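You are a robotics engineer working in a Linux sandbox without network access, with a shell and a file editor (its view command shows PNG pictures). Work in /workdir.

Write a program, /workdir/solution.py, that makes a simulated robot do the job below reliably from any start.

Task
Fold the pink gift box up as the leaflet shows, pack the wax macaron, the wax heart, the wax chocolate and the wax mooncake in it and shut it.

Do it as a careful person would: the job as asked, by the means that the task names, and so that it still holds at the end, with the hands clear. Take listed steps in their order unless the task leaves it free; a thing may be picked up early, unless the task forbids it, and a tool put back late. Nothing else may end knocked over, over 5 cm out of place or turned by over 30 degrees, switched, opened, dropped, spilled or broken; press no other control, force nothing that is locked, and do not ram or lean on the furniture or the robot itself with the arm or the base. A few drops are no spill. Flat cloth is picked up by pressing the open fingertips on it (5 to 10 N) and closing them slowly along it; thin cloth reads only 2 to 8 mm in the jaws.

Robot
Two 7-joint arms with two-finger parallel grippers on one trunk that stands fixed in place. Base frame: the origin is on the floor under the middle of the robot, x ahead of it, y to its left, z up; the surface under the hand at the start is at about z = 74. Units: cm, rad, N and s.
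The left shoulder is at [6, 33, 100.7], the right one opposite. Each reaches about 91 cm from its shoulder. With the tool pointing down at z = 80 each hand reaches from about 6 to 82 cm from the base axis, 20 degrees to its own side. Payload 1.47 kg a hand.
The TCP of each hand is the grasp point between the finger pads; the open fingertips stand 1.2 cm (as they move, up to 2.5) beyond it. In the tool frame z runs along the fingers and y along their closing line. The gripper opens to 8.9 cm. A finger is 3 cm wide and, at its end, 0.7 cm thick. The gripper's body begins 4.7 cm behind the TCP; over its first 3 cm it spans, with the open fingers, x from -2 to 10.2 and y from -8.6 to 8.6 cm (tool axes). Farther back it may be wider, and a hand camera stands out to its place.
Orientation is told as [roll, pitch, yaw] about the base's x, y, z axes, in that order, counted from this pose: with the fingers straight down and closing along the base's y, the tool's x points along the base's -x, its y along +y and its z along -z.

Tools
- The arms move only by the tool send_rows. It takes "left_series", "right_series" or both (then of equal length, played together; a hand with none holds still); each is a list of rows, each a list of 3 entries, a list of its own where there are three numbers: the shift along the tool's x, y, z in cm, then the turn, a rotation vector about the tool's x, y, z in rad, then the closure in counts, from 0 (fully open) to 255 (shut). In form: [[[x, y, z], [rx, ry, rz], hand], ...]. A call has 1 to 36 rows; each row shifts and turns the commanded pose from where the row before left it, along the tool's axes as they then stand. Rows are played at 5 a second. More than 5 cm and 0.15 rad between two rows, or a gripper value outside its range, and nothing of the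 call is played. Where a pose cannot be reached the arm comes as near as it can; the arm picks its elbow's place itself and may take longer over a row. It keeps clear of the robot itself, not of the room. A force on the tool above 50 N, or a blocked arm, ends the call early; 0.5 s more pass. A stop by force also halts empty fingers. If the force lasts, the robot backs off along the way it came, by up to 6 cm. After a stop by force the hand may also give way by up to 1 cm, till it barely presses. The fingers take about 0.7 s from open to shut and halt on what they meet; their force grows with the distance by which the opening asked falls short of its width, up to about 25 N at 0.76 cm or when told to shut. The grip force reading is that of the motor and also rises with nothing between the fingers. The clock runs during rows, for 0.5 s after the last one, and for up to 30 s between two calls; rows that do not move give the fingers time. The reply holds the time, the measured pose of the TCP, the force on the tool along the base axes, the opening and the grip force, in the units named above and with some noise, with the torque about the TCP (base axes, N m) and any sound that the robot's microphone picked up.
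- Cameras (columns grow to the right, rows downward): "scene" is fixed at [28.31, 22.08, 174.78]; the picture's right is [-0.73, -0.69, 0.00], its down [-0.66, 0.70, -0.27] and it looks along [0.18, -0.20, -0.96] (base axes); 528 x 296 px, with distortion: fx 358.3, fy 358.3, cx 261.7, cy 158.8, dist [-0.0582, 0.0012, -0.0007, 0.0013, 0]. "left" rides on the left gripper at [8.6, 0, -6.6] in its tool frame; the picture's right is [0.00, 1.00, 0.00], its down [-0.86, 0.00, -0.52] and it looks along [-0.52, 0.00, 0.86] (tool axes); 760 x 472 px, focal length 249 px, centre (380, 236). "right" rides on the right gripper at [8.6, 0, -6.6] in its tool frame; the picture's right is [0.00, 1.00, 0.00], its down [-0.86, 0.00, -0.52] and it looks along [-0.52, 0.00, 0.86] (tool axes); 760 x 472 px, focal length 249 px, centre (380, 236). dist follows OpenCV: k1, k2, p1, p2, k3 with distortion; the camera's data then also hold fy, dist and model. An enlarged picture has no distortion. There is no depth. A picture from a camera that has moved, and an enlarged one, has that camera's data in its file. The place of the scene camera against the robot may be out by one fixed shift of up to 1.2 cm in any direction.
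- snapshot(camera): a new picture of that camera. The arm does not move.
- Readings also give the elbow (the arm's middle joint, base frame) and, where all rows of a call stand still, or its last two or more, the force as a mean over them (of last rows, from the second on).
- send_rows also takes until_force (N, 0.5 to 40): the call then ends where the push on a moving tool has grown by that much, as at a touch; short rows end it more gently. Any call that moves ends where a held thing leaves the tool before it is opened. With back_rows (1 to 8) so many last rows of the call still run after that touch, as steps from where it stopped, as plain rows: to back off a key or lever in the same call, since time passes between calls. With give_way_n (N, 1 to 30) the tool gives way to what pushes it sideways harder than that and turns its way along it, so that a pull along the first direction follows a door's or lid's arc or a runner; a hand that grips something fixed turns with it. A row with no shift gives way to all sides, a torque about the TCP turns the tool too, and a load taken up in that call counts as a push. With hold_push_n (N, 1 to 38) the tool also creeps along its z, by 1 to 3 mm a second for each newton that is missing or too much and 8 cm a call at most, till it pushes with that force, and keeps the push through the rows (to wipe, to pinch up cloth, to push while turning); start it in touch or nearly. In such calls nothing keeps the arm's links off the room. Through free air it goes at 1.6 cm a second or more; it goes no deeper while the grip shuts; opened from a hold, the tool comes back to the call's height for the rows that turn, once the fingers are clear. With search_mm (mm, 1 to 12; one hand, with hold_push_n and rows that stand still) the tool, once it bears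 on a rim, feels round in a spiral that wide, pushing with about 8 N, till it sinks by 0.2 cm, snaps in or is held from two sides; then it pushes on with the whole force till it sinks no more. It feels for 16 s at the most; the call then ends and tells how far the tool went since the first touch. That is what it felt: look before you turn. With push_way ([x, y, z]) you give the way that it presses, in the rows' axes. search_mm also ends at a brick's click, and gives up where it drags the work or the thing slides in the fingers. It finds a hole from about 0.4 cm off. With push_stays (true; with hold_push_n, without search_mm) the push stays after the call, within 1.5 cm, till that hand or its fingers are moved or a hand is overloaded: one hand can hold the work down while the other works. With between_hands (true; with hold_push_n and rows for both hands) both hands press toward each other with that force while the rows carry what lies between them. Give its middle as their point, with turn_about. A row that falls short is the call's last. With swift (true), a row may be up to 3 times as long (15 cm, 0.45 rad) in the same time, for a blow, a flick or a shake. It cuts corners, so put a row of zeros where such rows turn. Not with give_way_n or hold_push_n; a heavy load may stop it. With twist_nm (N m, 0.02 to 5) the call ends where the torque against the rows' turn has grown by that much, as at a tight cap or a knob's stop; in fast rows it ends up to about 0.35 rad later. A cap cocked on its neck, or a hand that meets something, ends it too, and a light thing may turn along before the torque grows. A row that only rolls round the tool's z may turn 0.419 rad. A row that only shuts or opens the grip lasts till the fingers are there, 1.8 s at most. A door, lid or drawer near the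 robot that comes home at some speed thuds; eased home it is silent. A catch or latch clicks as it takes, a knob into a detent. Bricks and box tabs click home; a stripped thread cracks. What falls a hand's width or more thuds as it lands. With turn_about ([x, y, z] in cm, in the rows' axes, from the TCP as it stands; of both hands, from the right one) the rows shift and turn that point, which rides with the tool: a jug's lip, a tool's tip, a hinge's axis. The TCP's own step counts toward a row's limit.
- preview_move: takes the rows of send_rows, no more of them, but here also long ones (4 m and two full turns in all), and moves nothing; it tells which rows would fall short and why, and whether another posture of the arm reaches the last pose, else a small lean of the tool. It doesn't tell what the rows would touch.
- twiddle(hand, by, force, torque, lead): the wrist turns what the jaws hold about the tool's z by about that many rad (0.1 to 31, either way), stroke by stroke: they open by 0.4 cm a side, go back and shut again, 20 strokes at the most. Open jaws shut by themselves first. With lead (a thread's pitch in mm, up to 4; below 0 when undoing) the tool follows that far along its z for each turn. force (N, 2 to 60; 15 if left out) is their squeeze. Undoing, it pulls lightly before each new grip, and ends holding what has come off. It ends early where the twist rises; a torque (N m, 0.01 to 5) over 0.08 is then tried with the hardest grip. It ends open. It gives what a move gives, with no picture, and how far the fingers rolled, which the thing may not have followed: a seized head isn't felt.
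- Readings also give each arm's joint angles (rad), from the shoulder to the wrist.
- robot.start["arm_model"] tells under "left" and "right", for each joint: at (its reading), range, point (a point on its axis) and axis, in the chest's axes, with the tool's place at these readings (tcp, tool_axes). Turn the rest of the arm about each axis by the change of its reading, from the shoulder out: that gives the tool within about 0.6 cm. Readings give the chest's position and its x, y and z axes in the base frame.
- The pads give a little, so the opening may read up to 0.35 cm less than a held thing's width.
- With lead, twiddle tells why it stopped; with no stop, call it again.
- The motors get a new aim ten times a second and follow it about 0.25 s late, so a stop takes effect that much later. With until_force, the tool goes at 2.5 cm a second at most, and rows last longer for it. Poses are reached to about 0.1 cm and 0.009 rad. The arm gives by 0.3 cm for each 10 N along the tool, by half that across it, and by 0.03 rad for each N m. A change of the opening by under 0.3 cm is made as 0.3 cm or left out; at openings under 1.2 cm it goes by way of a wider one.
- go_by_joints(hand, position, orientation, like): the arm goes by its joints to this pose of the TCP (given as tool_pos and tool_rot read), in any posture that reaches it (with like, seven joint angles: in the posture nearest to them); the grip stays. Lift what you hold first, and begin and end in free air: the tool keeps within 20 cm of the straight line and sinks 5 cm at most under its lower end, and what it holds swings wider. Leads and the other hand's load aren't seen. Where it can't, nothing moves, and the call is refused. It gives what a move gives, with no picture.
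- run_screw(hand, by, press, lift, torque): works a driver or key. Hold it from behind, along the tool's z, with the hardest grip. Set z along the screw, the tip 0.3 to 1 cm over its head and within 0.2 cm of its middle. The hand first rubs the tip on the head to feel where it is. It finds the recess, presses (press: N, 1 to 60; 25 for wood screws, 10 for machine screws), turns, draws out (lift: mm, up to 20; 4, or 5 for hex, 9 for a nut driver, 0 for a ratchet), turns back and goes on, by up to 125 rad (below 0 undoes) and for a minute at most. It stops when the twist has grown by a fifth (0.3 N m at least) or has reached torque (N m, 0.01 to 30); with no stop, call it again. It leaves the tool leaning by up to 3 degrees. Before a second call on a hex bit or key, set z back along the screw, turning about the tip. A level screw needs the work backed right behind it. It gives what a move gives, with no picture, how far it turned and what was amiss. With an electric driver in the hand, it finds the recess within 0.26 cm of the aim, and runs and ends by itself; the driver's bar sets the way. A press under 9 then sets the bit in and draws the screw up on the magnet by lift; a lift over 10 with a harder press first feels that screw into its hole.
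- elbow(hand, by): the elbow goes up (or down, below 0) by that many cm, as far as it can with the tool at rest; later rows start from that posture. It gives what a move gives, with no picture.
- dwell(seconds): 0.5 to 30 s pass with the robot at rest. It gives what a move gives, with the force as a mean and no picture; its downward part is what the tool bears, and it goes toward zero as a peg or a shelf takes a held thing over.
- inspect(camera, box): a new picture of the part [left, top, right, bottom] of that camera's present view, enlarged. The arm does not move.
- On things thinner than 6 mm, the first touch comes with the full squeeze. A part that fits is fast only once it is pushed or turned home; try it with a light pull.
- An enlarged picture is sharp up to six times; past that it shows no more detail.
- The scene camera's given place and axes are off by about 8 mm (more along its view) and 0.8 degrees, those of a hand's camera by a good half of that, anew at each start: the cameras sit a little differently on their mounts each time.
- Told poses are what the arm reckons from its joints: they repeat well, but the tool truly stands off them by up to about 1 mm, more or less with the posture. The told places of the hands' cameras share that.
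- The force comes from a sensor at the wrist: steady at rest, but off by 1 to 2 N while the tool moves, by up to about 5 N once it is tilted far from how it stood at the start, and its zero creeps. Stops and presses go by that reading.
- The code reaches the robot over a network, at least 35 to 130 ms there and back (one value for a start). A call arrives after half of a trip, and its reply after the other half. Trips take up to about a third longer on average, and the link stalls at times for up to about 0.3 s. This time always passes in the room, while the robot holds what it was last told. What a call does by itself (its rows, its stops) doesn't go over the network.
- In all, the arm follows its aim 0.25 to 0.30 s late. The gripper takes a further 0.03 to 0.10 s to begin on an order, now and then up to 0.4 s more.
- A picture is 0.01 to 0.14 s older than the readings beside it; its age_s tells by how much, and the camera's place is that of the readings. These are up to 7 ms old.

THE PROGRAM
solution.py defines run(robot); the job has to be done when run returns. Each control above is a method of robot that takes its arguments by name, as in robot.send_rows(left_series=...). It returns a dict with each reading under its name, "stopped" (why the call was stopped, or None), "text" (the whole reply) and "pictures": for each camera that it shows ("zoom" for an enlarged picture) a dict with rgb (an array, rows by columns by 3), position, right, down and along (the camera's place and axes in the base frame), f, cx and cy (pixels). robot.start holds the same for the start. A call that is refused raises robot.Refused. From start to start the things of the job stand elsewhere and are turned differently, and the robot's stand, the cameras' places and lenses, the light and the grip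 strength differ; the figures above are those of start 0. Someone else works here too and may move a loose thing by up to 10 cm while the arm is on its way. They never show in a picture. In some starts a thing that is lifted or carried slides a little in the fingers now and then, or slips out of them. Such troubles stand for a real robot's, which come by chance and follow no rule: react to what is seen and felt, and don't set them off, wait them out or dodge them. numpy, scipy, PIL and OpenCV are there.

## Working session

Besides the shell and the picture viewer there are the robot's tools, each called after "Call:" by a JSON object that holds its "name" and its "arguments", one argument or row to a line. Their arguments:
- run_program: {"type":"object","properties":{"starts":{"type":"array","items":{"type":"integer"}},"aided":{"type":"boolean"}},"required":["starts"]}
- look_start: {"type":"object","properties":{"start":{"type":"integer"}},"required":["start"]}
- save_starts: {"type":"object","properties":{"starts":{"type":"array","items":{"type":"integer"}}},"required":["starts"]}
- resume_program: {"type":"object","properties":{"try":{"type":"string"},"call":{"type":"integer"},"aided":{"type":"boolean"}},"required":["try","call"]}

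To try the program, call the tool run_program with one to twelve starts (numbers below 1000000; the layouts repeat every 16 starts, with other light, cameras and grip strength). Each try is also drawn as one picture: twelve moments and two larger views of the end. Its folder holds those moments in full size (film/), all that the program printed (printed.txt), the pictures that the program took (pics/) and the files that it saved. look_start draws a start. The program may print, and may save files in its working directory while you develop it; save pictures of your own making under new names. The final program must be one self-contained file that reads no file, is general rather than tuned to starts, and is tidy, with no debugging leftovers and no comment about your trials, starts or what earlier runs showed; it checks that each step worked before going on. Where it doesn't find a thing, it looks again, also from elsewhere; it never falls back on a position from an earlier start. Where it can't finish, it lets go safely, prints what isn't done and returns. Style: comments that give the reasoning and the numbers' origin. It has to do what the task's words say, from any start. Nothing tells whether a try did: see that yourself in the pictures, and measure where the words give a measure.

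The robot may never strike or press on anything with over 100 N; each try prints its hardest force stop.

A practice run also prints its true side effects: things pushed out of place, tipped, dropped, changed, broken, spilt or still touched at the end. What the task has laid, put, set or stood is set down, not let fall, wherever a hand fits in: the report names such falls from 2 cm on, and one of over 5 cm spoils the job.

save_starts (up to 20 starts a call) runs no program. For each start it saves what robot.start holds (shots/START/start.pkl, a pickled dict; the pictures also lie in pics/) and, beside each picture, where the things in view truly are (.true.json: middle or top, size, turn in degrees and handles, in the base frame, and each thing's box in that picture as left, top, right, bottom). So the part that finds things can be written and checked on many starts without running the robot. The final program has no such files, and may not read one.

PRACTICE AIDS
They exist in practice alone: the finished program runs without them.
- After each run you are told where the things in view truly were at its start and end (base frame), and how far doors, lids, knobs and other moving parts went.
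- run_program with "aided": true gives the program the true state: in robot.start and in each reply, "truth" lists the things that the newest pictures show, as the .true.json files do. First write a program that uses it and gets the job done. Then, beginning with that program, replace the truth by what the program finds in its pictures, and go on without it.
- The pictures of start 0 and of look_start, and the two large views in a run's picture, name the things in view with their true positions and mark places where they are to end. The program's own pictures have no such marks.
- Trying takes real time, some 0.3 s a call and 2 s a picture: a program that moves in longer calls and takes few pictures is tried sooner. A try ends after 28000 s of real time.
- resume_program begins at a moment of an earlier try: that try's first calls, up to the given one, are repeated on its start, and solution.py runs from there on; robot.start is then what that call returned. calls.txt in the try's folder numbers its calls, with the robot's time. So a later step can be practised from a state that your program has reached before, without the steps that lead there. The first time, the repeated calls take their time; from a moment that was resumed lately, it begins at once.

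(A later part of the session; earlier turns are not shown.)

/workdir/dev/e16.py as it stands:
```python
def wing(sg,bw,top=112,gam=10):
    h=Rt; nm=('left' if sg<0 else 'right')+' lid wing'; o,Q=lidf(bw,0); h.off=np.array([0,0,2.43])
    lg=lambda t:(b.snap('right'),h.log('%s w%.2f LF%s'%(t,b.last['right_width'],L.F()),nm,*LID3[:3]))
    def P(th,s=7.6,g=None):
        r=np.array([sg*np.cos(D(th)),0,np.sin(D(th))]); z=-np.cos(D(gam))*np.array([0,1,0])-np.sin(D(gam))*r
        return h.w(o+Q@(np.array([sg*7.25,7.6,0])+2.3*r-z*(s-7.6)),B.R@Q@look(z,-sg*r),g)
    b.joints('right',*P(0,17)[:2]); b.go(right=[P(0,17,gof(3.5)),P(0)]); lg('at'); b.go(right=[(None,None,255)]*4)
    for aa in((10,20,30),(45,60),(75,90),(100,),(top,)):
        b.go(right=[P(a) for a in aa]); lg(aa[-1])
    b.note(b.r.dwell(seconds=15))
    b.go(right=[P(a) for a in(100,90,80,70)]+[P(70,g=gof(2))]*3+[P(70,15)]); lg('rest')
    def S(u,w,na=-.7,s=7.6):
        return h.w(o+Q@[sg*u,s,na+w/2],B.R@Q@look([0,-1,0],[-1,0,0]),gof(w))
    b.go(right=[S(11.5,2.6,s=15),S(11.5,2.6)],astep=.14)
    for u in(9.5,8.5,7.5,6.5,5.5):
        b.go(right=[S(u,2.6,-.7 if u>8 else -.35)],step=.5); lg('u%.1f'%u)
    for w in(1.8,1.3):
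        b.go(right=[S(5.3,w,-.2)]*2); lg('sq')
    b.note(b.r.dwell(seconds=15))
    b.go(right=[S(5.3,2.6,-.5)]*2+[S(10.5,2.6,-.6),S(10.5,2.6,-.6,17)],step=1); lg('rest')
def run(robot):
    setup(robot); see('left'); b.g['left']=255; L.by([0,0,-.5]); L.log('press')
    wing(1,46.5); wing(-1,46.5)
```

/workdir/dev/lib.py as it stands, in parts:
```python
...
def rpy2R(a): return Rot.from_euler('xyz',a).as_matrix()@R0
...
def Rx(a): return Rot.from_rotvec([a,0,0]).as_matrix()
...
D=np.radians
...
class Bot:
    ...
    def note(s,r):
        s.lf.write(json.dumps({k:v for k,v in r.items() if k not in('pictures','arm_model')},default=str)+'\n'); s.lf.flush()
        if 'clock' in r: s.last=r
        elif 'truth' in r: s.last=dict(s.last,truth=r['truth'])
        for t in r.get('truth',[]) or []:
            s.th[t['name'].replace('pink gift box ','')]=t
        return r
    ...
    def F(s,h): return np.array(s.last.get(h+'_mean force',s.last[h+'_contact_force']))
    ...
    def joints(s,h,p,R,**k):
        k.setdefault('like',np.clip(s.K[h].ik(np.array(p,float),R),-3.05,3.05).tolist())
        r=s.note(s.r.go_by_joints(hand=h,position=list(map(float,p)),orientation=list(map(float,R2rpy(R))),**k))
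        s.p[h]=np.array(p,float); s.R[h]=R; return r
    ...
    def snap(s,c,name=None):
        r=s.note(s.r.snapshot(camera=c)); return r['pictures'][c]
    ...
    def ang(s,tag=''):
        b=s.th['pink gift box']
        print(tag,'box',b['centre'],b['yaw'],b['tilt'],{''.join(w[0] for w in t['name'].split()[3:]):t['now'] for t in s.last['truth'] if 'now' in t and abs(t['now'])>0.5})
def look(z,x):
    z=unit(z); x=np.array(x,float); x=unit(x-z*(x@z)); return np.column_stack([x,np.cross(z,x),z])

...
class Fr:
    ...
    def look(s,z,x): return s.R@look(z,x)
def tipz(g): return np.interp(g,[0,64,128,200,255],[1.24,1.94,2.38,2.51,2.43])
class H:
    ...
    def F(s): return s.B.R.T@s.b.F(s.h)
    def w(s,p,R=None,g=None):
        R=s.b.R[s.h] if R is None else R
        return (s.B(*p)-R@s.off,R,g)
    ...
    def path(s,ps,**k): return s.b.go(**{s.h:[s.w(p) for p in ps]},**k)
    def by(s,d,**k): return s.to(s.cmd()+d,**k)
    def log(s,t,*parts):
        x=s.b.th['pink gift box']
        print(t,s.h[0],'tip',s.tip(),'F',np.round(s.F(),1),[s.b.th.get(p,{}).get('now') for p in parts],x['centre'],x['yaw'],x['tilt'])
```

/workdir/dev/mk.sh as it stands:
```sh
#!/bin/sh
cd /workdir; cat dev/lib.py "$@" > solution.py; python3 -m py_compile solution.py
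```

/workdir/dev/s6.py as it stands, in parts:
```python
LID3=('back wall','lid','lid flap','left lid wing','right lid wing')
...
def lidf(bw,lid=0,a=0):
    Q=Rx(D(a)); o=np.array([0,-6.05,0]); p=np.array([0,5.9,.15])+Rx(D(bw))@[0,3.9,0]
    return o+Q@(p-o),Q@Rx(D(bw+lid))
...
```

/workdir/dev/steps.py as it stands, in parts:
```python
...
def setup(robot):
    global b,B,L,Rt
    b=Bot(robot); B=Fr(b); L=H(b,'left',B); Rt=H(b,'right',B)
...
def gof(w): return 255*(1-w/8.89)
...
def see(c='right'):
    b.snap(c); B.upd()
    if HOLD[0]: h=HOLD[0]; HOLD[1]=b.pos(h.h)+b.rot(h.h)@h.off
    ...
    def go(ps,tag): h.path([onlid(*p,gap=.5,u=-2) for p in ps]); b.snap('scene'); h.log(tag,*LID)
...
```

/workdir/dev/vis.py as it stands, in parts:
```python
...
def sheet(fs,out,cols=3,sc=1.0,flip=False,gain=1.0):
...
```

Call:
{"name": "resume_program", "arguments": {
  "try": "052_start2",
  "call": 249,
  "aided": true
}}

```text
start 2: the program ran to its end; ended at 472 s after 72 calls; force stops 0; side effects: sweet box front is still touched; sweet box inner is still touched; picture: runs/054_start2/film.png
truly, at the start (base frame, cm): pink gift box middle [48.9, -6.1, 74.1], turned 177.0 degrees; wax macaron middle [53.3, 21.7, 75.0], turned -23.0 degrees; pink gift box inside top [48.9, -6.3, 74.3], turned 177.0 degrees; wax heart middle [69.8, 13.6, 74.9], turned -86.0 degrees; wax chocolate middle [51.3, -37.0, 74.8], turned 177.0 degrees; wax mooncake middle [69.6, -29.9, 74.9], turned -21.0 degrees; core pin middle [47.0, 30.5, 77.3], turned -90.0 degrees; pink gift box inner wall middle [49.5, 6.3, 74.1], turned to 0.0 degrees (shut 90.0, open 0.0); pink gift box right lid wing middle [39.5, -21.1, 74.1], turned to 0.0 degrees (shut 90.0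, open 0.0); pink gift box wall top middle [49.4, 4.1, 74.1], turned to -0.0 degrees (shut 90.0, open 0.0); pink gift box right front ear middle [39.7, 2.4, 74.1], turned to -0.0 degrees (shut 90.0, open 0.0); pink gift box lid middle [48.1, -21.3, 74.1], turned to -0.0 degrees (shut 90.0, open 0.0); pink gift box front wall middle [49.3, 1.8, 74.1], turned to -0.0 degrees (shut 90.0, open 0.0); core pin middle [47.0, 34.5, 77.3], turned -90.0 degrees; pink gift box lid flap middle [47.7, -28.2, 74.1], turned to 0.0 degrees (shut 90.0, open 0.0); pink gift box right back ear middle [38.9, -13.4, 74.1], turned to 0.0 degrees (shut 90.0, open 0.0)
truly, at the end (base frame, cm): pink gift box middle [52.8, 1.4, 74.1], turned 180.0 degrees; wax macaron middle [53.3, 21.7, 75.0], turned -23.0 degrees; pink gift box inside top [52.8, 1.2, 74.3], turned 180.0 degrees; wax heart middle [69.8, 13.6, 74.9], turned -86.0 degrees; wax chocolate middle [51.3, -37.0, 74.8], turned 177.0 degrees; wax mooncake middle [69.6, -29.9, 74.9], turned -21.0 degrees; pink gift box wall top middle [52.8, 7.0, 78.1], turned to 85.4 degrees (shut 90.0, open 0.0); pink gift box inner wall middle [52.8, 6.7, 76.2], turned to 95.4 degrees (shut 90.0, open 0.0); pink gift box front wall middle [52.8, 7.3, 76.1], turned to 89.7 degrees (shut 90.0, open 0.0); pink gift box left front ear middle [58.1, 7.0, 76.1], turned to 89.5 degrees (shut 90.0, open 0.0); pink gift box right side middle [45.1, 1.4, 76.1], turned to 88.7 degrees (shut 90.0, open 0.0); pink gift box left side middle [60.5, 1.4, 76.1], turned to 88.7 degrees (shut 90.0, open 0.0); pink gift box right back ear middle [47.3, -4.4, 76.1], turned to 84.2 degrees (shut 90.0, open 0.0); pink gift box lid flap middle [52.8, -16.5, 85.1],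 turned to -0.3 degrees (shut 90.0, open 0.0); pink gift box left back ear middle [58.3, -4.4, 76.1], turned to 84.2 degrees (shut 90.0, open 0.0); pink gift box back wall middle [52.8, -6.0, 75.5], turned to 42.6 degrees (shut 90.0, open 0.0)
truly, parts that move: pink gift box inner wall turns from 90 (shut) to 0 (open) degrees: 0 at the start, 0 to 95.4 on the way, 95.4 at the end; pink gift box right lid wing turns from 90 (shut) to 0 (open) degrees: 0 at the start, 0 to 110.9 on the way, 95.7 at the end; pink gift box wall top turns from 90 (shut) to 0 (open) degrees: -0 at the start, -0 to 85.5 on the way, 85.4 at the end; pink gift box right front ear turns from 90 (shut) to 0 (open) degrees: -0 at the start, -0 to 89.5 on the way, 89.5 at the end; pink gift box lid turns from 90 (shut) to 0 (open) degrees: -0 at the start, -4.3 to 2.3 on the way, 0.6 at the end; pink gift box front wall turns from 90 (shut) to 0 (open) degrees: -0 at the start, -0 to 90.3 on the way, 89.7 at the end; pink gift box lid flap turns from 90 (shut) to 0 (open) degrees: 0 at the start, -0.3 to 0 on the way, -0.3 at the end; pink gift box right back ear turns from 90 (shut) to 0 (open) degrees: 0 at the start, 0 to 85.4 on the way, 84.2 at the end
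4.2] -178.0 0
u6.5 w2.58 LF[-6.3 -0.6  4.4] r tip [ 6.85 13.06  9.14] F [7.6 1.8 1.5] [94.0, 46.0, 0.4, -0.3] [53.7, 1.6, 74.1] -176.0 0
u5.5 w2.58 LF[-6.2 -2.1  4.6] r tip [ 5.73 13.17  9.14] F [7.8 3.6 2.4] [96.3, 46.0, 0.4, -0.3] [54.1, 1.8, 74.1] -173.0 0
sq w1.67 LF[-6.4 -2.1  4.6] r tip [ 5.56 13.34  8.99] F [7.6 3.3 2.2] [96.6, 46.0, 0.6, -0.3] [54.1, 1.8, 74.1] -173.0 0
sq w1.33 LF[-7.5 -2.2  3.6] r tip [ 5.53 13.44  8.85] F [6.4 2.9 1.9] [95.9, 46.0, 0.6, -0.3] [54.1, 1.8, 74.1] -172.0 0
rest w2.62 LF[-0.2 -1.   5.9] r tip [10.5  19.77 15.8 ] F [ 0.6 -0.1 -0.3] [95.7, 45.5, 0.5, -0.3] [53.0, 1.4, 74.2] 180.0 0
at w3.53 LF[ 1.7 -0.5  6.6] r tip [-9.6  13.79  8.48] F [0.5 0.1 0. ] [0.0, 45.2, 0.0, -0.3] [53.0, 1.4, 74.2] 180.0 0
30 w0.30 LF[ 0.3 -0.9  6.1] r tip [-9.25 13.    9.19] F [-0.3  0.8 -0.7] [29.7, 45.2, -1.9, -0.3] [53.0, 1.4, 74.2] 180.0 0
60 w0.30 LF[ 0.  -1.4  5.5] r tip [-8.39 12.38  9.89] F [-0.7  1.3 -1. ] [59.8, 45.2, -3.5, -0.3] [53.0, 1.4, 74.2] 180.0 1
90 w0.30 LF[ 2.9 -2.3  8.6] r tip [-7.31 12.21 10.04] F [-1.9  1.3 -1.1] [90.2, 45.2, -4.2, -0.3] [52.9, 1.4, 74.2] 180.0 1
100 w0.30 LF[ 3.8 -2.6  8.7] r tip [-6.89 12.17 10.05] F [-1.6  0.7 -1. ] [100.5, 45.2, -4.2, -0.3] [52.9, 1.4, 74.2] 179.0 1
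112 w0.30 LF[ 1.2 -1.8  5.5] r tip [-6.47 12.3   9.95] F [-2.2  1.3 -1. ] [112.3, 45.2, -4.2, -0.3] [52.9, 1.4, 74.2] 179.0 1
rest w2.01 LF[ 2.1 -1.1  7.1] r tip [-8.44 16.39 16.07] F [ 0.6  0.2 -0.7] [66.3, 45.2, -4.2, -0.3] [53.0, 1.4, 74.1] 180.0 0
u9.5 w2.58 LF[-1.1 -0.7  7. ] r tip [-9.51 13.43  8.91] F [-0.4  0.4  0.1] [79.7, 45.2, -1.2, -0.3] [52.9, 1.4, 74.1] 180.0 0
u8.5 w2.58 LF[ 0.8 -1.1  8.2] r tip [-8.66 13.4   8.96] F [-2.1  0.9  0.8] [90.7, 45.2, -0.7, -0.3] [52.8, 1.4, 74.1] 179.0 0
u7.5 w2.58 LF[ 3.6 -1.7  9.1] r tip [-7.85 13.34  9.32] F [-5.7  2.2  1.2] [92.4, 45.2, -0.6, -0.3] [52.4, 1.3, 74.1] 177.0 0
u6.5 w2.58 LF[ 6.1 -2.1 10.4] r tip [-7.05 13.43  9.43] F [-6.9  3.1  1.9] [94.1, 45.2, -0.6, -0.3] [52.1, 1.3, 74.1] 175.0 0
u5.5 w2.58 LF[ 7.3 -2.8 10.8] r tip [-6.07 13.56  9.5 ] F [-7.5  4.3  2.6] [96.0, 45.2, -0.6, -0.3] [51.8, 1.4, 74.1] 172.0 0
sq w1.71 LF[ 7.3 -3.  11.2] r tip [-5.89 13.65  9.35] F [-6.9  3.9  3.1] [96.4, 45.2, 0.5, -0.3] [51.7, 1.4, 74.1] 172.0 0
sq w1.33 LF[ 5.8 -2.3 10.2] r tip [-5.72 13.7   9.07] F [-5.   2.7  2.2] [96.7, 45.2, 0.6, -0.3] [51.7, 1.4, 74.1] 171.0 0
rest w2.55 LF[ 1.2 -1.   6.5] r tip [-10.55  19.76  15.78] F [ 0.6  0.1 -0.5] [66.3, 42.6, 0.6, -0.3] [52.8, 1.4, 74.2] 180.0 0
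```

```bash
cd /workdir; head -18 runs/054_start2/printed.txt
```

```text
press l tip [-0.05 -5.46  1.83] F [ 1.6 -1.6  7.8] [] [52.8, 1.4, 74.1] 180.0 0
at w3.50 LF[-1.   0.4  5.9] r tip [ 9.56 13.79  8.49] F [ 0.1 -0.1 -0.1] [0.1, 46.0, 1.0, -0.3] [52.9, 1.4, 74.1] 180.0 0
30 w0.30 LF[-0.6 -0.1  7.6] r tip [ 9.26 12.98  9.27] F [ 0.7  0.1 -0.4] [29.3, 46.0, 0.4, -0.3] [52.9, 1.4, 74.2] 180.0 0
60 w0.30 LF[-0.6 -0.   6.6] r tip [ 8.38 12.37  9.84] F [0.6 0.3 0. ] [59.5, 46.0, 1.4, -0.3] [52.9, 1.3, 74.2] 180.0 0
90 w0.30 LF[ 2.8 -0.9  8.4] r tip [ 7.21 12.12 10.09] F [-0.2 -0.2 -0.1] [89.1, 46.0, 2.3, -0.3] [52.8, 1.3, 74.2] 180.0 0
100 w0.30 LF[-1.   0.7  4.7] r tip [ 6.81 12.2  10.04] F [ 0.2 -0.6 -0.1] [99.0, 46.0, 2.2, -0.3] [52.8, 1.3, 74.2] 179.0 0
112 w0.30 LF[ 2.8 -0.3  8.2] r tip [ 6.27 12.25  9.97] F [-0.7 -0.7 -0.6] [110.8, 46.0, 2.2, -0.3] [52.8, 1.3, 74.2] 179.0 0
rest w2.01 LF[ 2.3 -0.9  7.5] r tip [ 8.52 16.38 16.04] F [ 0.7  0.2 -0.6] [65.3, 46.0, 1.3, -0.3] [52.9, 1.3, 74.2] 180.0 0
u9.5 w2.58 LF[ 0.1 -0.3  5.3] r tip [ 9.5  13.33  8.87] F [ 0.8 -0.4 -0.3] [70.7, 46.0, 0.6, -0.3] [53.0, 1.4, 74.2] -180.0 0
u8.5 w2.58 LF[ 1.4 -0.5  7.2] r tip [ 8.52 13.34  8.87] F [ 1.4  0.2 -0.3] [87.8, 46.0, 0.4, -0.3] [53.1, 1.4, 74.2] -180.0 0
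u7.5 w2.58 LF[-2.7 -0.1  5.7] r tip [ 7.65 13.07  9.07] F [ 5.   0.9 -0.1] [92.1, 46.0, 0.4, -0.3] [53.4, 1.5, 74.2] -178.0 0
u6.5 w2.58 LF[-6.3 -0.6  4.4] r tip [ 6.85 13.06  9.14] F [7.6 1.8 1.5] [94.0, 46.0, 0.4, -0.3] [53.7, 1.6, 74.1] -176.0 0
u5.5 w2.58 LF[-6.2 -2.1  4.6] r tip [ 5.73 13.17  9.14] F [7.8 3.6 2.4] [96.3, 46.0, 0.4, -0.3] [54.1, 1.8, 74.1] -173.0 0
sq w1.67 LF[-6.4 -2.1  4.6] r tip [ 5.56 13.34  8.99] F [7.6 3.3 2.2] [96.6, 46.0, 0.6, -0.3] [54.1, 1.8, 74.1] -173.0 0
sq w1.33 LF[-7.5 -2.2  3.6] r tip [ 5.53 13.44  8.85] F [6.4 2.9 1.9] [95.9, 46.0, 0.6, -0.3] [54.1, 1.8, 74.1] -172.0 0
rest w2.62 LF[-0.2 -1.   5.9] r tip [10.5  19.77 15.8 ] F [ 0.6 -0.1 -0.3] [95.7, 45.5, 0.5, -0.3] [53.0, 1.4, 74.2] 180.0 0
at w3.53 LF[ 1.7 -0.5  6.6] r tip [-9.6  13.79  8.48] F [0.5 0.1 0. ] [0.0, 45.2, 0.0, -0.3] [53.0, 1.4, 74.2] 180.0 0
30 w0.30 LF[ 0.3 -0.9  6.1] r tip [-9.25 13.    9.19] F [-0.3  0.8 -0.7] [29.7, 45.2, -1.9, -0.3] [53.0, 1.4, 74.2] 180.0 0
```

```bash
cd /workdir; ls runs/054_start2/pics | grep png | tr '\n' ' '; python3 - <<'E'
import sys; sys.path.insert(0,'dev')
from vis import *
fs=sorted(glob.glob('runs/054_start2/pics/*right.png'))
sheet([fs[i] for i in (7,9,10,11,13,14,20,23,24,25,27,28)],'view/a.png',3,.7,gain=1.5)
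E
```

```text
293_right.png 294_left.png 298_right.png 301_right.png 303_right.png 305_right.png 307_right.png 309_right.png 313_right.png 316_right.png 318_right.png 320_right.png 322_right.png 324_right.png 326_right.png 328_right.png 332_right.png 335_right.png 338_right.png 340_right.png 342_right.png 344_right.png 346_right.png 350_right.png 353_right.png 355_right.png 357_right.png 359_right.png 361_right.png 363_right.png 365_right.png 369_right.png 
```

View /workdir/view/a.png

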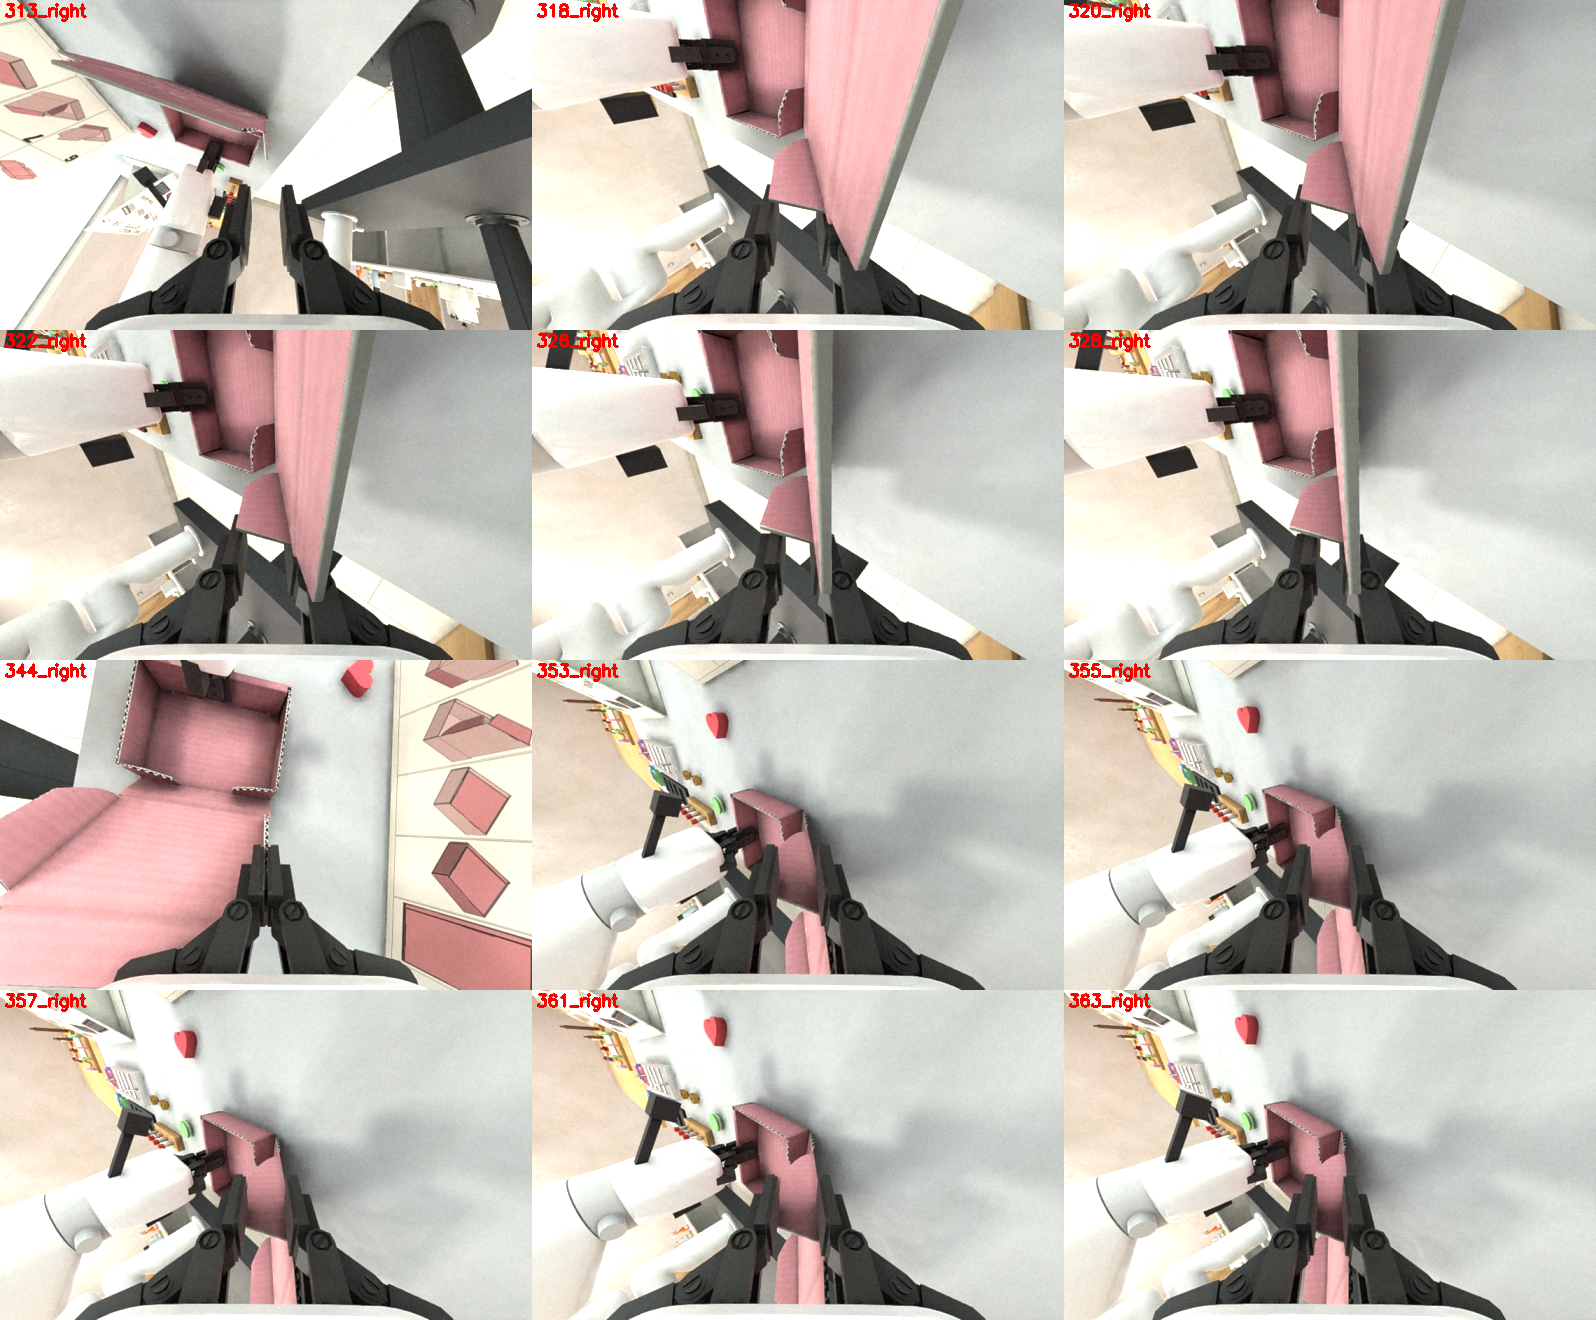

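```bash
cd /workdir; python3 - <<'E'
exec(open('dev/lib.py').read())
for i,l in enumerate(open('runs/054_start2/log.jsonl')):
    r=json.loads(l)
    if 'clock' in r:
        R=rpy2R(r['right_tool_rot']); F=R.T@r['right_contact_force']; T=R.T@r['right_wrist_torque']*100
        print(i,r['right_width'],'F',F,'T',T.round(0), 'y %.1f z %.1f'%(-T[2]/F[0],T[1]/F[0]) if abs(F[0])>3 else '')
E
```

```text
0 3.99 F [-0.1   0.02  0.36] T [ 1.  4. -0.] 
2 3.99 F [-0.4   0.24  0.32] T [ 3.  6. -1.] 
3 3.99 F [-0.36  0.2   0.3 ] T [2. 6. 0.] 
4 3.5 F [-0.12 -0.    0.12] T [1. 3. 0.] 
6 0.27 F [-0.41  0.35  0.01] T [-2. -2.  0.] 
7 0.3 F [-0.47  0.65  0.15] T [  9.   9. -13.] 
9 0.3 F [-0.07  0.63 -0.22] T [  8.  -5. -10.] 
11 0.3 F [-0.11 -0.2   0.19] T [  5.  -8. -12.] 
13 0.3 F [-0.4   0.26  0.42] T [ 12. -10.  -9.] 
15 0.3 F [-0.5  -0.61  0.85] T [ 20.  -5. -11.] 
17 0.3 F [-0.62 -0.75  0.39] T [ 17. -13.  -9.] 
18 2.01 F [0.23 0.85 0.34] T [12. -3. -1.] 
20 2.58 F [-0.1   0.06  0.21] T [ 1.  1. -1.] 
21 2.58 F [-0.8  -0.08  0.49] T [-1.  6. -1.] 
23 2.58 F [-1.4   0.35  0.08] T [ 5.  4. -2.] 
25 2.58 F [-5.    0.72 -0.52] T [-3. -0.  1.] y 0.3 z 0.0
27 2.58 F [-7.62  0.28 -2.26] T [ 5. -4.  4.] y 0.5 z 0.6
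29 2.58 F [-7.82  0.98 -4.17] T [-4. -7.  5.] y 0.7 z 0.9
31 1.67 F [-7.63  0.85 -3.81] T [-4. -5.  3.] y 0.4 z 0.7
33 1.33 F [-6.42  0.77 -3.33] T [3. 1. 1.] y 0.1 z -0.1
35 1.33 F [-5.52  0.39 -2.43] T [4. 1. 0.] y 0.0 z -0.3
36 2.62 F [-0.6   0.13  0.29] T [ 2.  8. -0.] 
38 2.62 F [-0.74  0.13  0.42] T [ 2. 11. -1.] 
39 3.53 F [-0.5   0.07  0.02] T [ 2.  6. -2.] 
41 0.27 F [-0.36 -0.08  0.28] T [-3. 22.  0.] 
42 0.3 F [-0.27  1.07  0.01] T [-5. -7.  8.] 
44 0.3 F [-1.07  1.43  0.03] T [-17.  -7.   7.] 
46 0.3 F [-1.69  1.9   0.21] T [-10. -17.   4.] 
48 0.3 F [-1.39  1.36  0.51] T [-17. -13.   4.] 
50 0.3 F [-2.32  1.44  0.25] T [-16. -16.   5.] 
52 0.27 F [-2.3   1.37 -0.11] T [-14. -19.   4.] 
53 2.01 F [-0.72 -0.35  0.5 ] T [-4.  9. -0.] 
55 2.58 F [-0.7   0.14  0.14] T [ 3. 10. -1.] 
56 2.58 F [ 0.4   0.22 -0.35] T [6. 7. 0.] 
58 2.58 F [ 2.11  0.1  -1.18] T [ 3. 10. -1.] 
60 2.58 F [ 5.73  0.77 -2.3 ] T [-2. 16. -7.] y 1.2 z 2.8
62 2.58 F [ 6.96  0.96 -3.38] T [ -4.  17. -10.] y 1.5 z 2.4
64 2.58 F [ 7.59  1.36 -4.69] T [ -8.  17. -11.] y 1.4 z 2.3
66 1.71 F [ 6.99  0.71 -4.8 ] T [-3. 15. -7.] y 1.1 z 2.2
68 1.33 F [ 5.04  0.47 -3.4 ] T [ 1. 14. -3.] y 0.6 z 2.7
70 1.37 F [ 4.33  0.74 -3.12] T [ 0. 16. -4.] y 1.0 z 3.8
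71 2.55 F [-0.6   0.42  0.29] T [ 5.  8. -1.] 
```

```bash
cd /workdir; python3 - <<'E'
s=open('dev/e16.py').read()
a=s.index("    b.go(right=[S(11.5,2.6,s=15)"); e=s.index("def run(")
s=s[:a]+'''    b.go(right=[S(11.5,3,-1.2,s=15),S(11.5,3,-1.2)],astep=.14)
    for u,w,na in((9,3,-1.2),(8,3,-1.2),(7.5,3,-1.2),(7,2.3,-.5),(6.3,2.3,-.4),(5.6,2.3,-.4),(5.0,2.3,-.4),(5,1.7,-.3),(5,1.25,-.3)):
        b.go(right=[S(u,w,na)]*2,step=.5); lg('u%.1f'%u)
    b.note(b.r.dwell(seconds=15))
    b.go(right=[S(5,2.6,-.6)]*2+[S(9.5,2.6,-.6),S(9.5,2.6,-.6,17)],step=1); lg('rest')
    b.go(right=[P(70,17,0)],astep=.14); lg('rest')
'''+s[e:]
s=s.replace("for aa in((10,20,30),(45,60),(75,90),(100,),(top,)):","for aa in((10,20,30,45,60,75,90,100,top),):").replace('46.5','45.7').replace('top=112','top=116')
open('dev/e16.py','w').write(s)
E
dev/mk.sh dev/steps.py dev/s6.py dev/e16.py
```

```text
(no output)
```

Call:
{"name": "resume_program", "arguments": {
  "try": "052_start2",
  "call": 249,
  "aided": true
}}

```text
start 2: the program ran to its end; ended at 479 s after 68 calls; force stops 0; side effects: sweet box front is still touched; sweet box inner is still touched; picture: runs/055_start2/film.png
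truly, at the start (base frame, cm): pink gift box middle [48.9, -6.1, 74.1], turned 177.0 degrees; wax macaron middle [53.3, 21.7, 75.0], turned -23.0 degrees; pink gift box inside top [48.9, -6.3, 74.3], turned 177.0 degrees; wax heart middle [69.8, 13.6, 74.9], turned -86.0 degrees; wax chocolate middle [51.3, -37.0, 74.8], turned 177.0 degrees; wax mooncake middle [69.6, -29.9, 74.9], turned -21.0 degrees; core pin middle [47.0, 30.5, 77.3], turned -90.0 degrees; pink gift box inner wall middle [49.5, 6.3, 74.1], turned to 0.0 degrees (shut 90.0, open 0.0); pink gift box right lid wing middle [39.5, -21.1, 74.1], turned to 0.0 degrees (shut 90.0, open 0.0); pink gift box wall top middle [49.4, 4.1, 74.1], turned to -0.0 degrees (shut 90.0, open 0.0); pink gift box right front ear middle [39.7, 2.4, 74.1], turned to -0.0 degrees (shut 90.0, open 0.0); pink gift box lid middle [48.1, -21.3, 74.1], turned to -0.0 degrees (shut 90.0, open 0.0); pink gift box front wall middle [49.3, 1.8, 74.1], turned to -0.0 degrees (shut 90.0, open 0.0); core pin middle [47.0, 34.5, 77.3], turned -90.0 degrees; pink gift box lid flap middle [47.7, -28.2, 74.1], turned to 0.0 degrees (shut 90.0, open 0.0); pink gift box right back ear middle [38.9, -13.4, 74.1], turned to 0.0 degrees (shut 90.0, open 0.0)
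truly, at the end (base frame, cm): pink gift box middle [52.7, 1.4, 74.2], turned 180.0 degrees; wax macaron middle [53.3, 21.7, 75.0], turned -23.0 degrees; pink gift box inside top [52.7, 1.3, 74.3], turned 180.0 degrees; wax heart middle [69.8, 13.6, 74.9], turned -86.0 degrees; wax chocolate middle [51.3, -37.0, 74.8], turned 177.0 degrees; pink gift box wall top middle [52.7, 7.0, 78.1], turned to 84.5 degrees (shut 90.0, open 0.0); pink gift box inner wall middle [52.7, 6.7, 76.2], turned to 96.2 degrees (shut 90.0, open 0.0); pink gift box front wall middle [52.7, 7.4, 76.1], turned to 89.7 degrees (shut 90.0, open 0.0); pink gift box left front ear middle [57.9, 7.0, 76.1], turned to 89.5 degrees (shut 90.0, open 0.0); pink gift box left side middle [60.4, 1.4, 76.1], turned to 88.7 degrees (shut 90.0, open 0.0); pink gift box right side middle [45.0, 1.4, 76.1], turned to 88.7 degrees (shut 90.0, open 0.0); pink gift box left back ear middle [58.1, -4.4, 76.1], turned to 83.0 degrees (shut 90.0, open 0.0); pink gift box right back ear middle [47.2, -4.4, 76.1], turned to 83.0 degrees (shut 90.0, open 0.0); pink gift box lid flap middle [52.7, -17.6, 83.6], turned to -1.2 degrees (shut 90.0, open 0.0); pink gift box back wall middle [52.7, -6.1, 75.3], turned to 36.2 degrees (shut 90.0, open 0.0); pink gift box left lid wing middle [60.4, -11.4, 80.8], turned to 68.5 degrees (shut 90.0, open 0.0)
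truly, parts that move: pink gift box inner wall turns from 90 (shut) to 0 (open) degrees: 0 at the start, 0 to 96.2 on the way, 96.2 at the end; pink gift box right lid wing turns from 90 (shut) to 0 (open) degrees: 0 at the start, 0 to 161.8 on the way, 161.8 at the end; pink gift box wall top turns from 90 (shut) to 0 (open) degrees: -0 at the start, -0 to 85.5 on the way, 84.5 at the end; pink gift box right front ear turns from 90 (shut) to 0 (open) degrees: -0 at the start, -0 to 89.5 on the way, 89.5 at the end; pink gift box lid turns from 90 (shut) to 0 (open) degrees: -0 at the start, -1.7 to 6.9 on the way, 6.9 at the end; pink gift box front wall turns from 90 (shut) to 0 (open) degrees: -0 at the start, -0 to 90.2 on the way, 89.7 at the end; pink gift box lid flap turns from 90 (shut) to 0 (open) degrees: 0 at the start, -1.2 to 0.9 on the way, -1.2 at the end; pink gift box right back ear turns from 90 (shut) to 0 (open) degrees: 0 at the start, 0 to 84.9 on the way, 83 at the end
.32 LF[-3.2  0.2  5.2] r tip [ 5.7  13.31  8.86] F [ 4.1  0.1 -0.4] [135.8, 44.6, 0.4, -0.3] [53.3, 1.4, 74.2] -178.0 0
u5.0 w2.36 LF[-2.8 -0.3  5.5] r tip [ 5.05 13.35  8.87] F [ 3.  -0.4 -0.9] [137.6, 44.6, 0.0, -0.3] [53.3, 1.5, 74.2] -178.0 0
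u5.0 w1.48 LF[ 1.6 -1.4  8.2] r tip [ 5.   13.47  8.71] F [ 0.5 -0.5 -0.9] [157.5, 44.6, 0.0, -0.3] [53.0, 1.4, 74.2] -180.0 0
u5.0 w1.29 LF[-2.3  0.3  4.6] r tip [ 5.   13.68  8.62] F [ 1.4 -0.2 -0.4] [161.5, 44.6, 0.2, -0.3] [53.0, 1.4, 74.2] -180.0 0
rest w2.55 LF[ 1.2 -1.2  7.1] r tip [ 9.5  19.96 15.61] F [ 0.4  0.  -0.2] [161.8, 39.9, 0.2, 0.9] [52.9, 1.4, 74.2] 180.0 0
rest w8.85 LF[ 0.4 -0.7  8.1] r tip [ 8.56 17.69 17.62] F [ 0.3  0.  -0.2] [161.8, 39.1, 0.2, 0.9] [52.9, 1.4, 74.2] 180.0 0
at w3.53 LF[ 2.4 -0.8  7.4] r tip [-9.54 13.96  8.42] F [0.5 0.1 0. ] [0.0, 38.8, 0.2, 0.9] [52.8, 1.4, 74.2] 180.0 0
116 w0.30 LF[ 1.1 -1.7  5.9] r tip [-6.23 12.42  9.86] F [-1.5 -0.  -1.1] [115.9, 38.8, -1.7, -1.2] [52.8, 1.4, 74.2] 180.0 1
rest w2.01 LF[-1.4 -0.4  6.8] r tip [-8.47 16.58 15.99] F [ 0.6 -0.2  0.1] [68.5, 39.5, -1.3, -1.2] [52.8, 1.4, 74.2] 180.0 0
u9.0 w3.00 LF[-1.  -0.6  5.6] r tip [-9.   13.68  8.62] F [-0.4  0.2  0. ] [69.2, 39.5, -0.8, -1.2] [52.7, 1.4, 74.2] 179.0 0
u8.0 w3.00 LF[ 3.4 -1.9  9.3] r tip [-8.21 13.79  8.73] F [-3.3  1.4  0.6] [79.4, 39.5, -0.4, -1.2] [52.5, 1.4, 74.1] 178.0 0
u7.5 w3.00 LF[ 3.5 -1.6  7.1] r tip [-7.82 13.89  8.8 ] F [-4.5  1.   0.3] [81.6, 39.5, -0.4, -1.2] [52.3, 1.4, 74.1] 177.0 0
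u7.0 w2.43 LF[ 4.3 -1.9  8.8] r tip [-7.44 13.73  9.06] F [-5.9  2.5  1. ] [85.1, 39.5, -0.1, -1.2] [52.2, 1.4, 74.1] 176.0 0
u6.3 w2.43 LF[ 5.  -2.1  9.3] r tip [-6.8  13.71  9.19] F [-6.4  3.   1.1] [86.3, 39.5, -0.1, -1.2] [52.0, 1.4, 74.1] 175.0 0
u5.6 w2.43 LF[ 5.9 -2.6 10.4] r tip [-6.13 13.81  9.22] F [-7.1  3.8  2. ] [87.6, 39.5, -0.1, -1.2] [51.7, 1.4, 74.1] 173.0 0
u5.0 w2.43 LF[ 7.1 -3.4 11.3] r tip [-5.63 13.86  9.23] F [-7.6  4.4  3.1] [88.7, 39.5, -0.1, -1.2] [51.6, 1.5, 74.1] 172.0 0
u5.0 w1.79 LF[ 6.  -3.1 10.4] r tip [-5.49 13.9   9.18] F [-5.4  4.3  4. ] [82.2, 39.5, 5.1, -1.2] [51.5, 1.5, 74.1] 171.0 0
u5.0 w1.48 LF[ 6.7 -3.4 11.2] r tip [-5.53 14.08  9.02] F [-4.6  4.9  5.1] [78.9, 39.5, 6.9, -1.2] [51.5, 1.5, 74.1] 171.0 0
rest w2.55 LF[ 2.7 -0.9  7.8] r tip [-9.52 19.95 15.61] F [0.8 0.  0. ] [68.5, 36.3, 6.9, -1.2] [52.6, 1.4, 74.2] 180.0 0
rest w8.89 LF[ 2.1 -0.8  7.1] r tip [-8.59 17.65 17.62] F [ 0.6  0.  -0.3] [68.5, 36.2, 6.9, -1.2] [52.7, 1.4, 74.2] 180.0 0
```

```bash
cd /workdir; head -14 runs/055_start2/printed.txt
```

```text
press l tip [-0.05 -5.46  1.83] F [ 1.6 -1.6  7.8] [] [52.8, 1.4, 74.1] 180.0 0
at w3.50 LF[ 1.8 -0.6  7. ] r tip [ 9.53 13.9   8.38] F [ 0.3 -0.2 -0.2] [0.1, 46.1, 1.0, -0.3] [52.9, 1.4, 74.1] 180.0 0
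116 w0.30 LF[ 3.3 -0.7  8.6] r tip [ 6.19 12.41  9.85] F [-0.7 -0.  -0.1] [115.0, 46.1, 2.4, -0.3] [52.8, 1.3, 74.2] 179.0 0
rest w2.01 LF[-1.5 -0.   4.4] r tip [ 8.52 16.63 15.95] F [ 0.3 -0.2 -0.3] [67.9, 44.6, 1.5, -0.3] [52.9, 1.3, 74.2] 180.0 0
u9.0 w3.00 LF[ 1.7 -0.6  7.6] r tip [ 8.93 13.66  8.59] F [ 1.1 -0.1 -0.5] [81.1, 44.6, 0.4, -0.3] [53.0, 1.4, 74.2] -180.0 0
u8.0 w3.00 LF[-1.6 -0.1  4.9] r tip [ 7.99 13.68  8.61] F [2.6 0.4 0.4] [97.7, 44.6, 0.4, -0.3] [53.1, 1.4, 74.2] -179.0 0
u7.5 w3.00 LF[ 0.4 -0.5  7.1] r tip [ 7.5  13.65  8.61] F [ 2.7 -0.3 -0.4] [106.0, 44.6, 0.4, -0.3] [53.1, 1.4, 74.2] -179.0 0
u7.0 w2.36 LF[-1.9  0.1  5.4] r tip [ 7.01 13.44  8.84] F [3.8 0.5 0.4] [114.6, 44.6, 0.7, -0.3] [53.2, 1.4, 74.1] -179.0 0
u6.3 w2.28 LF[-2.9  0.3  5.3] r tip [ 6.39 13.36  8.89] F [ 3.9  0.1 -0.5] [125.4, 44.6, 0.8, -0.3] [53.3, 1.4, 74.2] -178.0 0
u5.6 w2.32 LF[-3.2  0.2  5.2] r tip [ 5.7  13.31  8.86] F [ 4.1  0.1 -0.4] [135.8, 44.6, 0.4, -0.3] [53.3, 1.4, 74.2] -178.0 0
u5.0 w2.36 LF[-2.8 -0.3  5.5] r tip [ 5.05 13.35  8.87] F [ 3.  -0.4 -0.9] [137.6, 44.6, 0.0, -0.3] [53.3, 1.5, 74.2] -178.0 0
u5.0 w1.48 LF[ 1.6 -1.4  8.2] r tip [ 5.   13.47  8.71] F [ 0.5 -0.5 -0.9] [157.5, 44.6, 0.0, -0.3] [53.0, 1.4, 74.2] -180.0 0
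u5.0 w1.29 LF[-2.3  0.3  4.6] r tip [ 5.   13.68  8.62] F [ 1.4 -0.2 -0.4] [161.5, 44.6, 0.2, -0.3] [53.0, 1.4, 74.2] -180.0 0
rest w2.55 LF[ 1.2 -1.2  7.1] r tip [ 9.5  19.96 15.61] F [ 0.4  0.  -0.2] [161.8, 39.9, 0.2, 0.9] [52.9, 1.4, 74.2] 180.0 0
```

```bash
cd /workdir; cat > dev/s7.py <<'E'
def wing(sg,rest=43,bw=56,top=116,gam=10):
    h=Rt; nm=('left' if sg<0 else 'right')+' lid wing'; h.off=np.zeros(3)
    lg=lambda t:(b.snap('right'),h.log('%s w%.2f LF%s'%(t,b.last['right_width'],L.F()),nm,*LID3[:3]))
    def P(th,bw,s=7.6,g=255):
        o,Q=lidf(bw); r=np.array([sg*np.cos(D(th)),0,np.sin(D(th))]); z=-np.cos(D(gam))*np.array([0,1,0])-np.sin(D(gam))*r
        return h.w(o+Q@(np.array([sg*7.25,7.6,0])+2.3*r-z*(s-7.6+2.43)),B.R@Q@look(z,-sg*r),g)
    b.joints('right',*P(0,rest,17)[:2]); b.go(right=[P(0,rest,17,gof(5.5)),P(0,rest,g=gof(5.5))]); b.go(right=[(None,None,255)]*4)
    b.go(right=[P(0,bw)]+[P(a,bw) for a in np.linspace(8,top,14)]); lg(top)
    b.note(b.r.dwell(seconds=15))
    b.go(right=[P(a,bw) for a in(100,90,80,70)]+[P(70,rest+3)]+[P(70,rest+3,g=gof(3))]*3+[P(70,rest+3,15,gof(3))]); lg('rest')
    def V(bw,ea,rho,w,s=7.6):
        o,Q=lidf(bw); c=np.array([sg*np.sin(D(rho)),0,np.cos(D(rho))]); e=np.array([sg*np.cos(D(rho)),0,-np.sin(D(rho))])
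        return h.w(o+Q@(np.array([sg*(7.25+ea),s+tipz(gof(w)),-.15])+c*w/2+e*1.4),B.R@Q@look([0,-1,0],-sg*e),gof(w))
    def C(th):
        d=2.2*np.array([np.cos(D(th)),np.sin(D(th))])+.15*np.array([np.sin(D(th)),-np.cos(D(th))])+[1.7,.15]
        return V(bw,-1.7,np.degrees(np.arctan2(*d)),np.hypot(*d))
    b.go(right=[V(rest-8,-1.7,50,7,15.5),V(rest-8,-1.7,50,7),V(bw,-1.7,50,7)],astep=.14); lg('in')
    for aa in((55,70,85),(100,115,130)):
        b.go(right=[C(a) for a in aa]*1+[C(aa[-1])],step=.7); lg(aa[-1])
    b.go(right=[V(bw,-2.2,0,2.1),V(bw,-3.7,0,2.1)],step=.5); lg('under')
    b.go(right=[V(bw,-3.7,0,1.6),V(bw,-3.7,0,1.25),V(bw,-3.7,0,1.25)]); lg('sq')
    b.note(b.r.dwell(seconds=15))
    b.go(right=[V(bw,-3.5,0,2),V(bw,-3,0,3),V(bw,-2.5,0,4.5),V(rest-3,-2.5,0,6),V(rest-3,-2.5,0,6,16)]); lg('rest')
def flapfold(rest=45,low=38,top=70):
    h=Rt; h.off=np.zeros(3)
    def P(th,bw,r=.55,g=255):
        o,Q=lidf(bw); F=Q@Rx(D(th)); return h.w(o+Q@[0,10.85,0]+F@[0,r+2.43,0],B.R@F@look([0,-1,0],[-1,0,0]),g)
    b.go(right=[P(0,rest,6,gof(6)),P(0,rest,g=gof(6))]); b.go(right=[(None,None,255)]*4)
    b.go(right=[P(a,np.interp(a,[0,top],[rest,low])) for a in np.linspace(7,top,10)]); b.snap('right'); h.log('flap',*LID3)
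    b.note(b.r.dwell(seconds=15))
    b.go(right=[P(a,low+2) for a in(60,52,44)]+[P(44,low+2,g=gof(4))]*3+[P(44,low+2,8,gof(4))]); b.snap('right'); b.ang('rest'); b.snap('scene'); b.ang('rest')
E
cat > dev/e16.py <<'E'
def run(robot):
    setup(robot); see('left'); b.g['left']=255; L.by([0,0,-.5]); L.log('press')
    wing(1,45); wing(-1,45); flapfold()
E
dev/mk.sh dev/steps.py dev/s6.py dev/s7.py dev/e16.py
```

```text
(no output)
```

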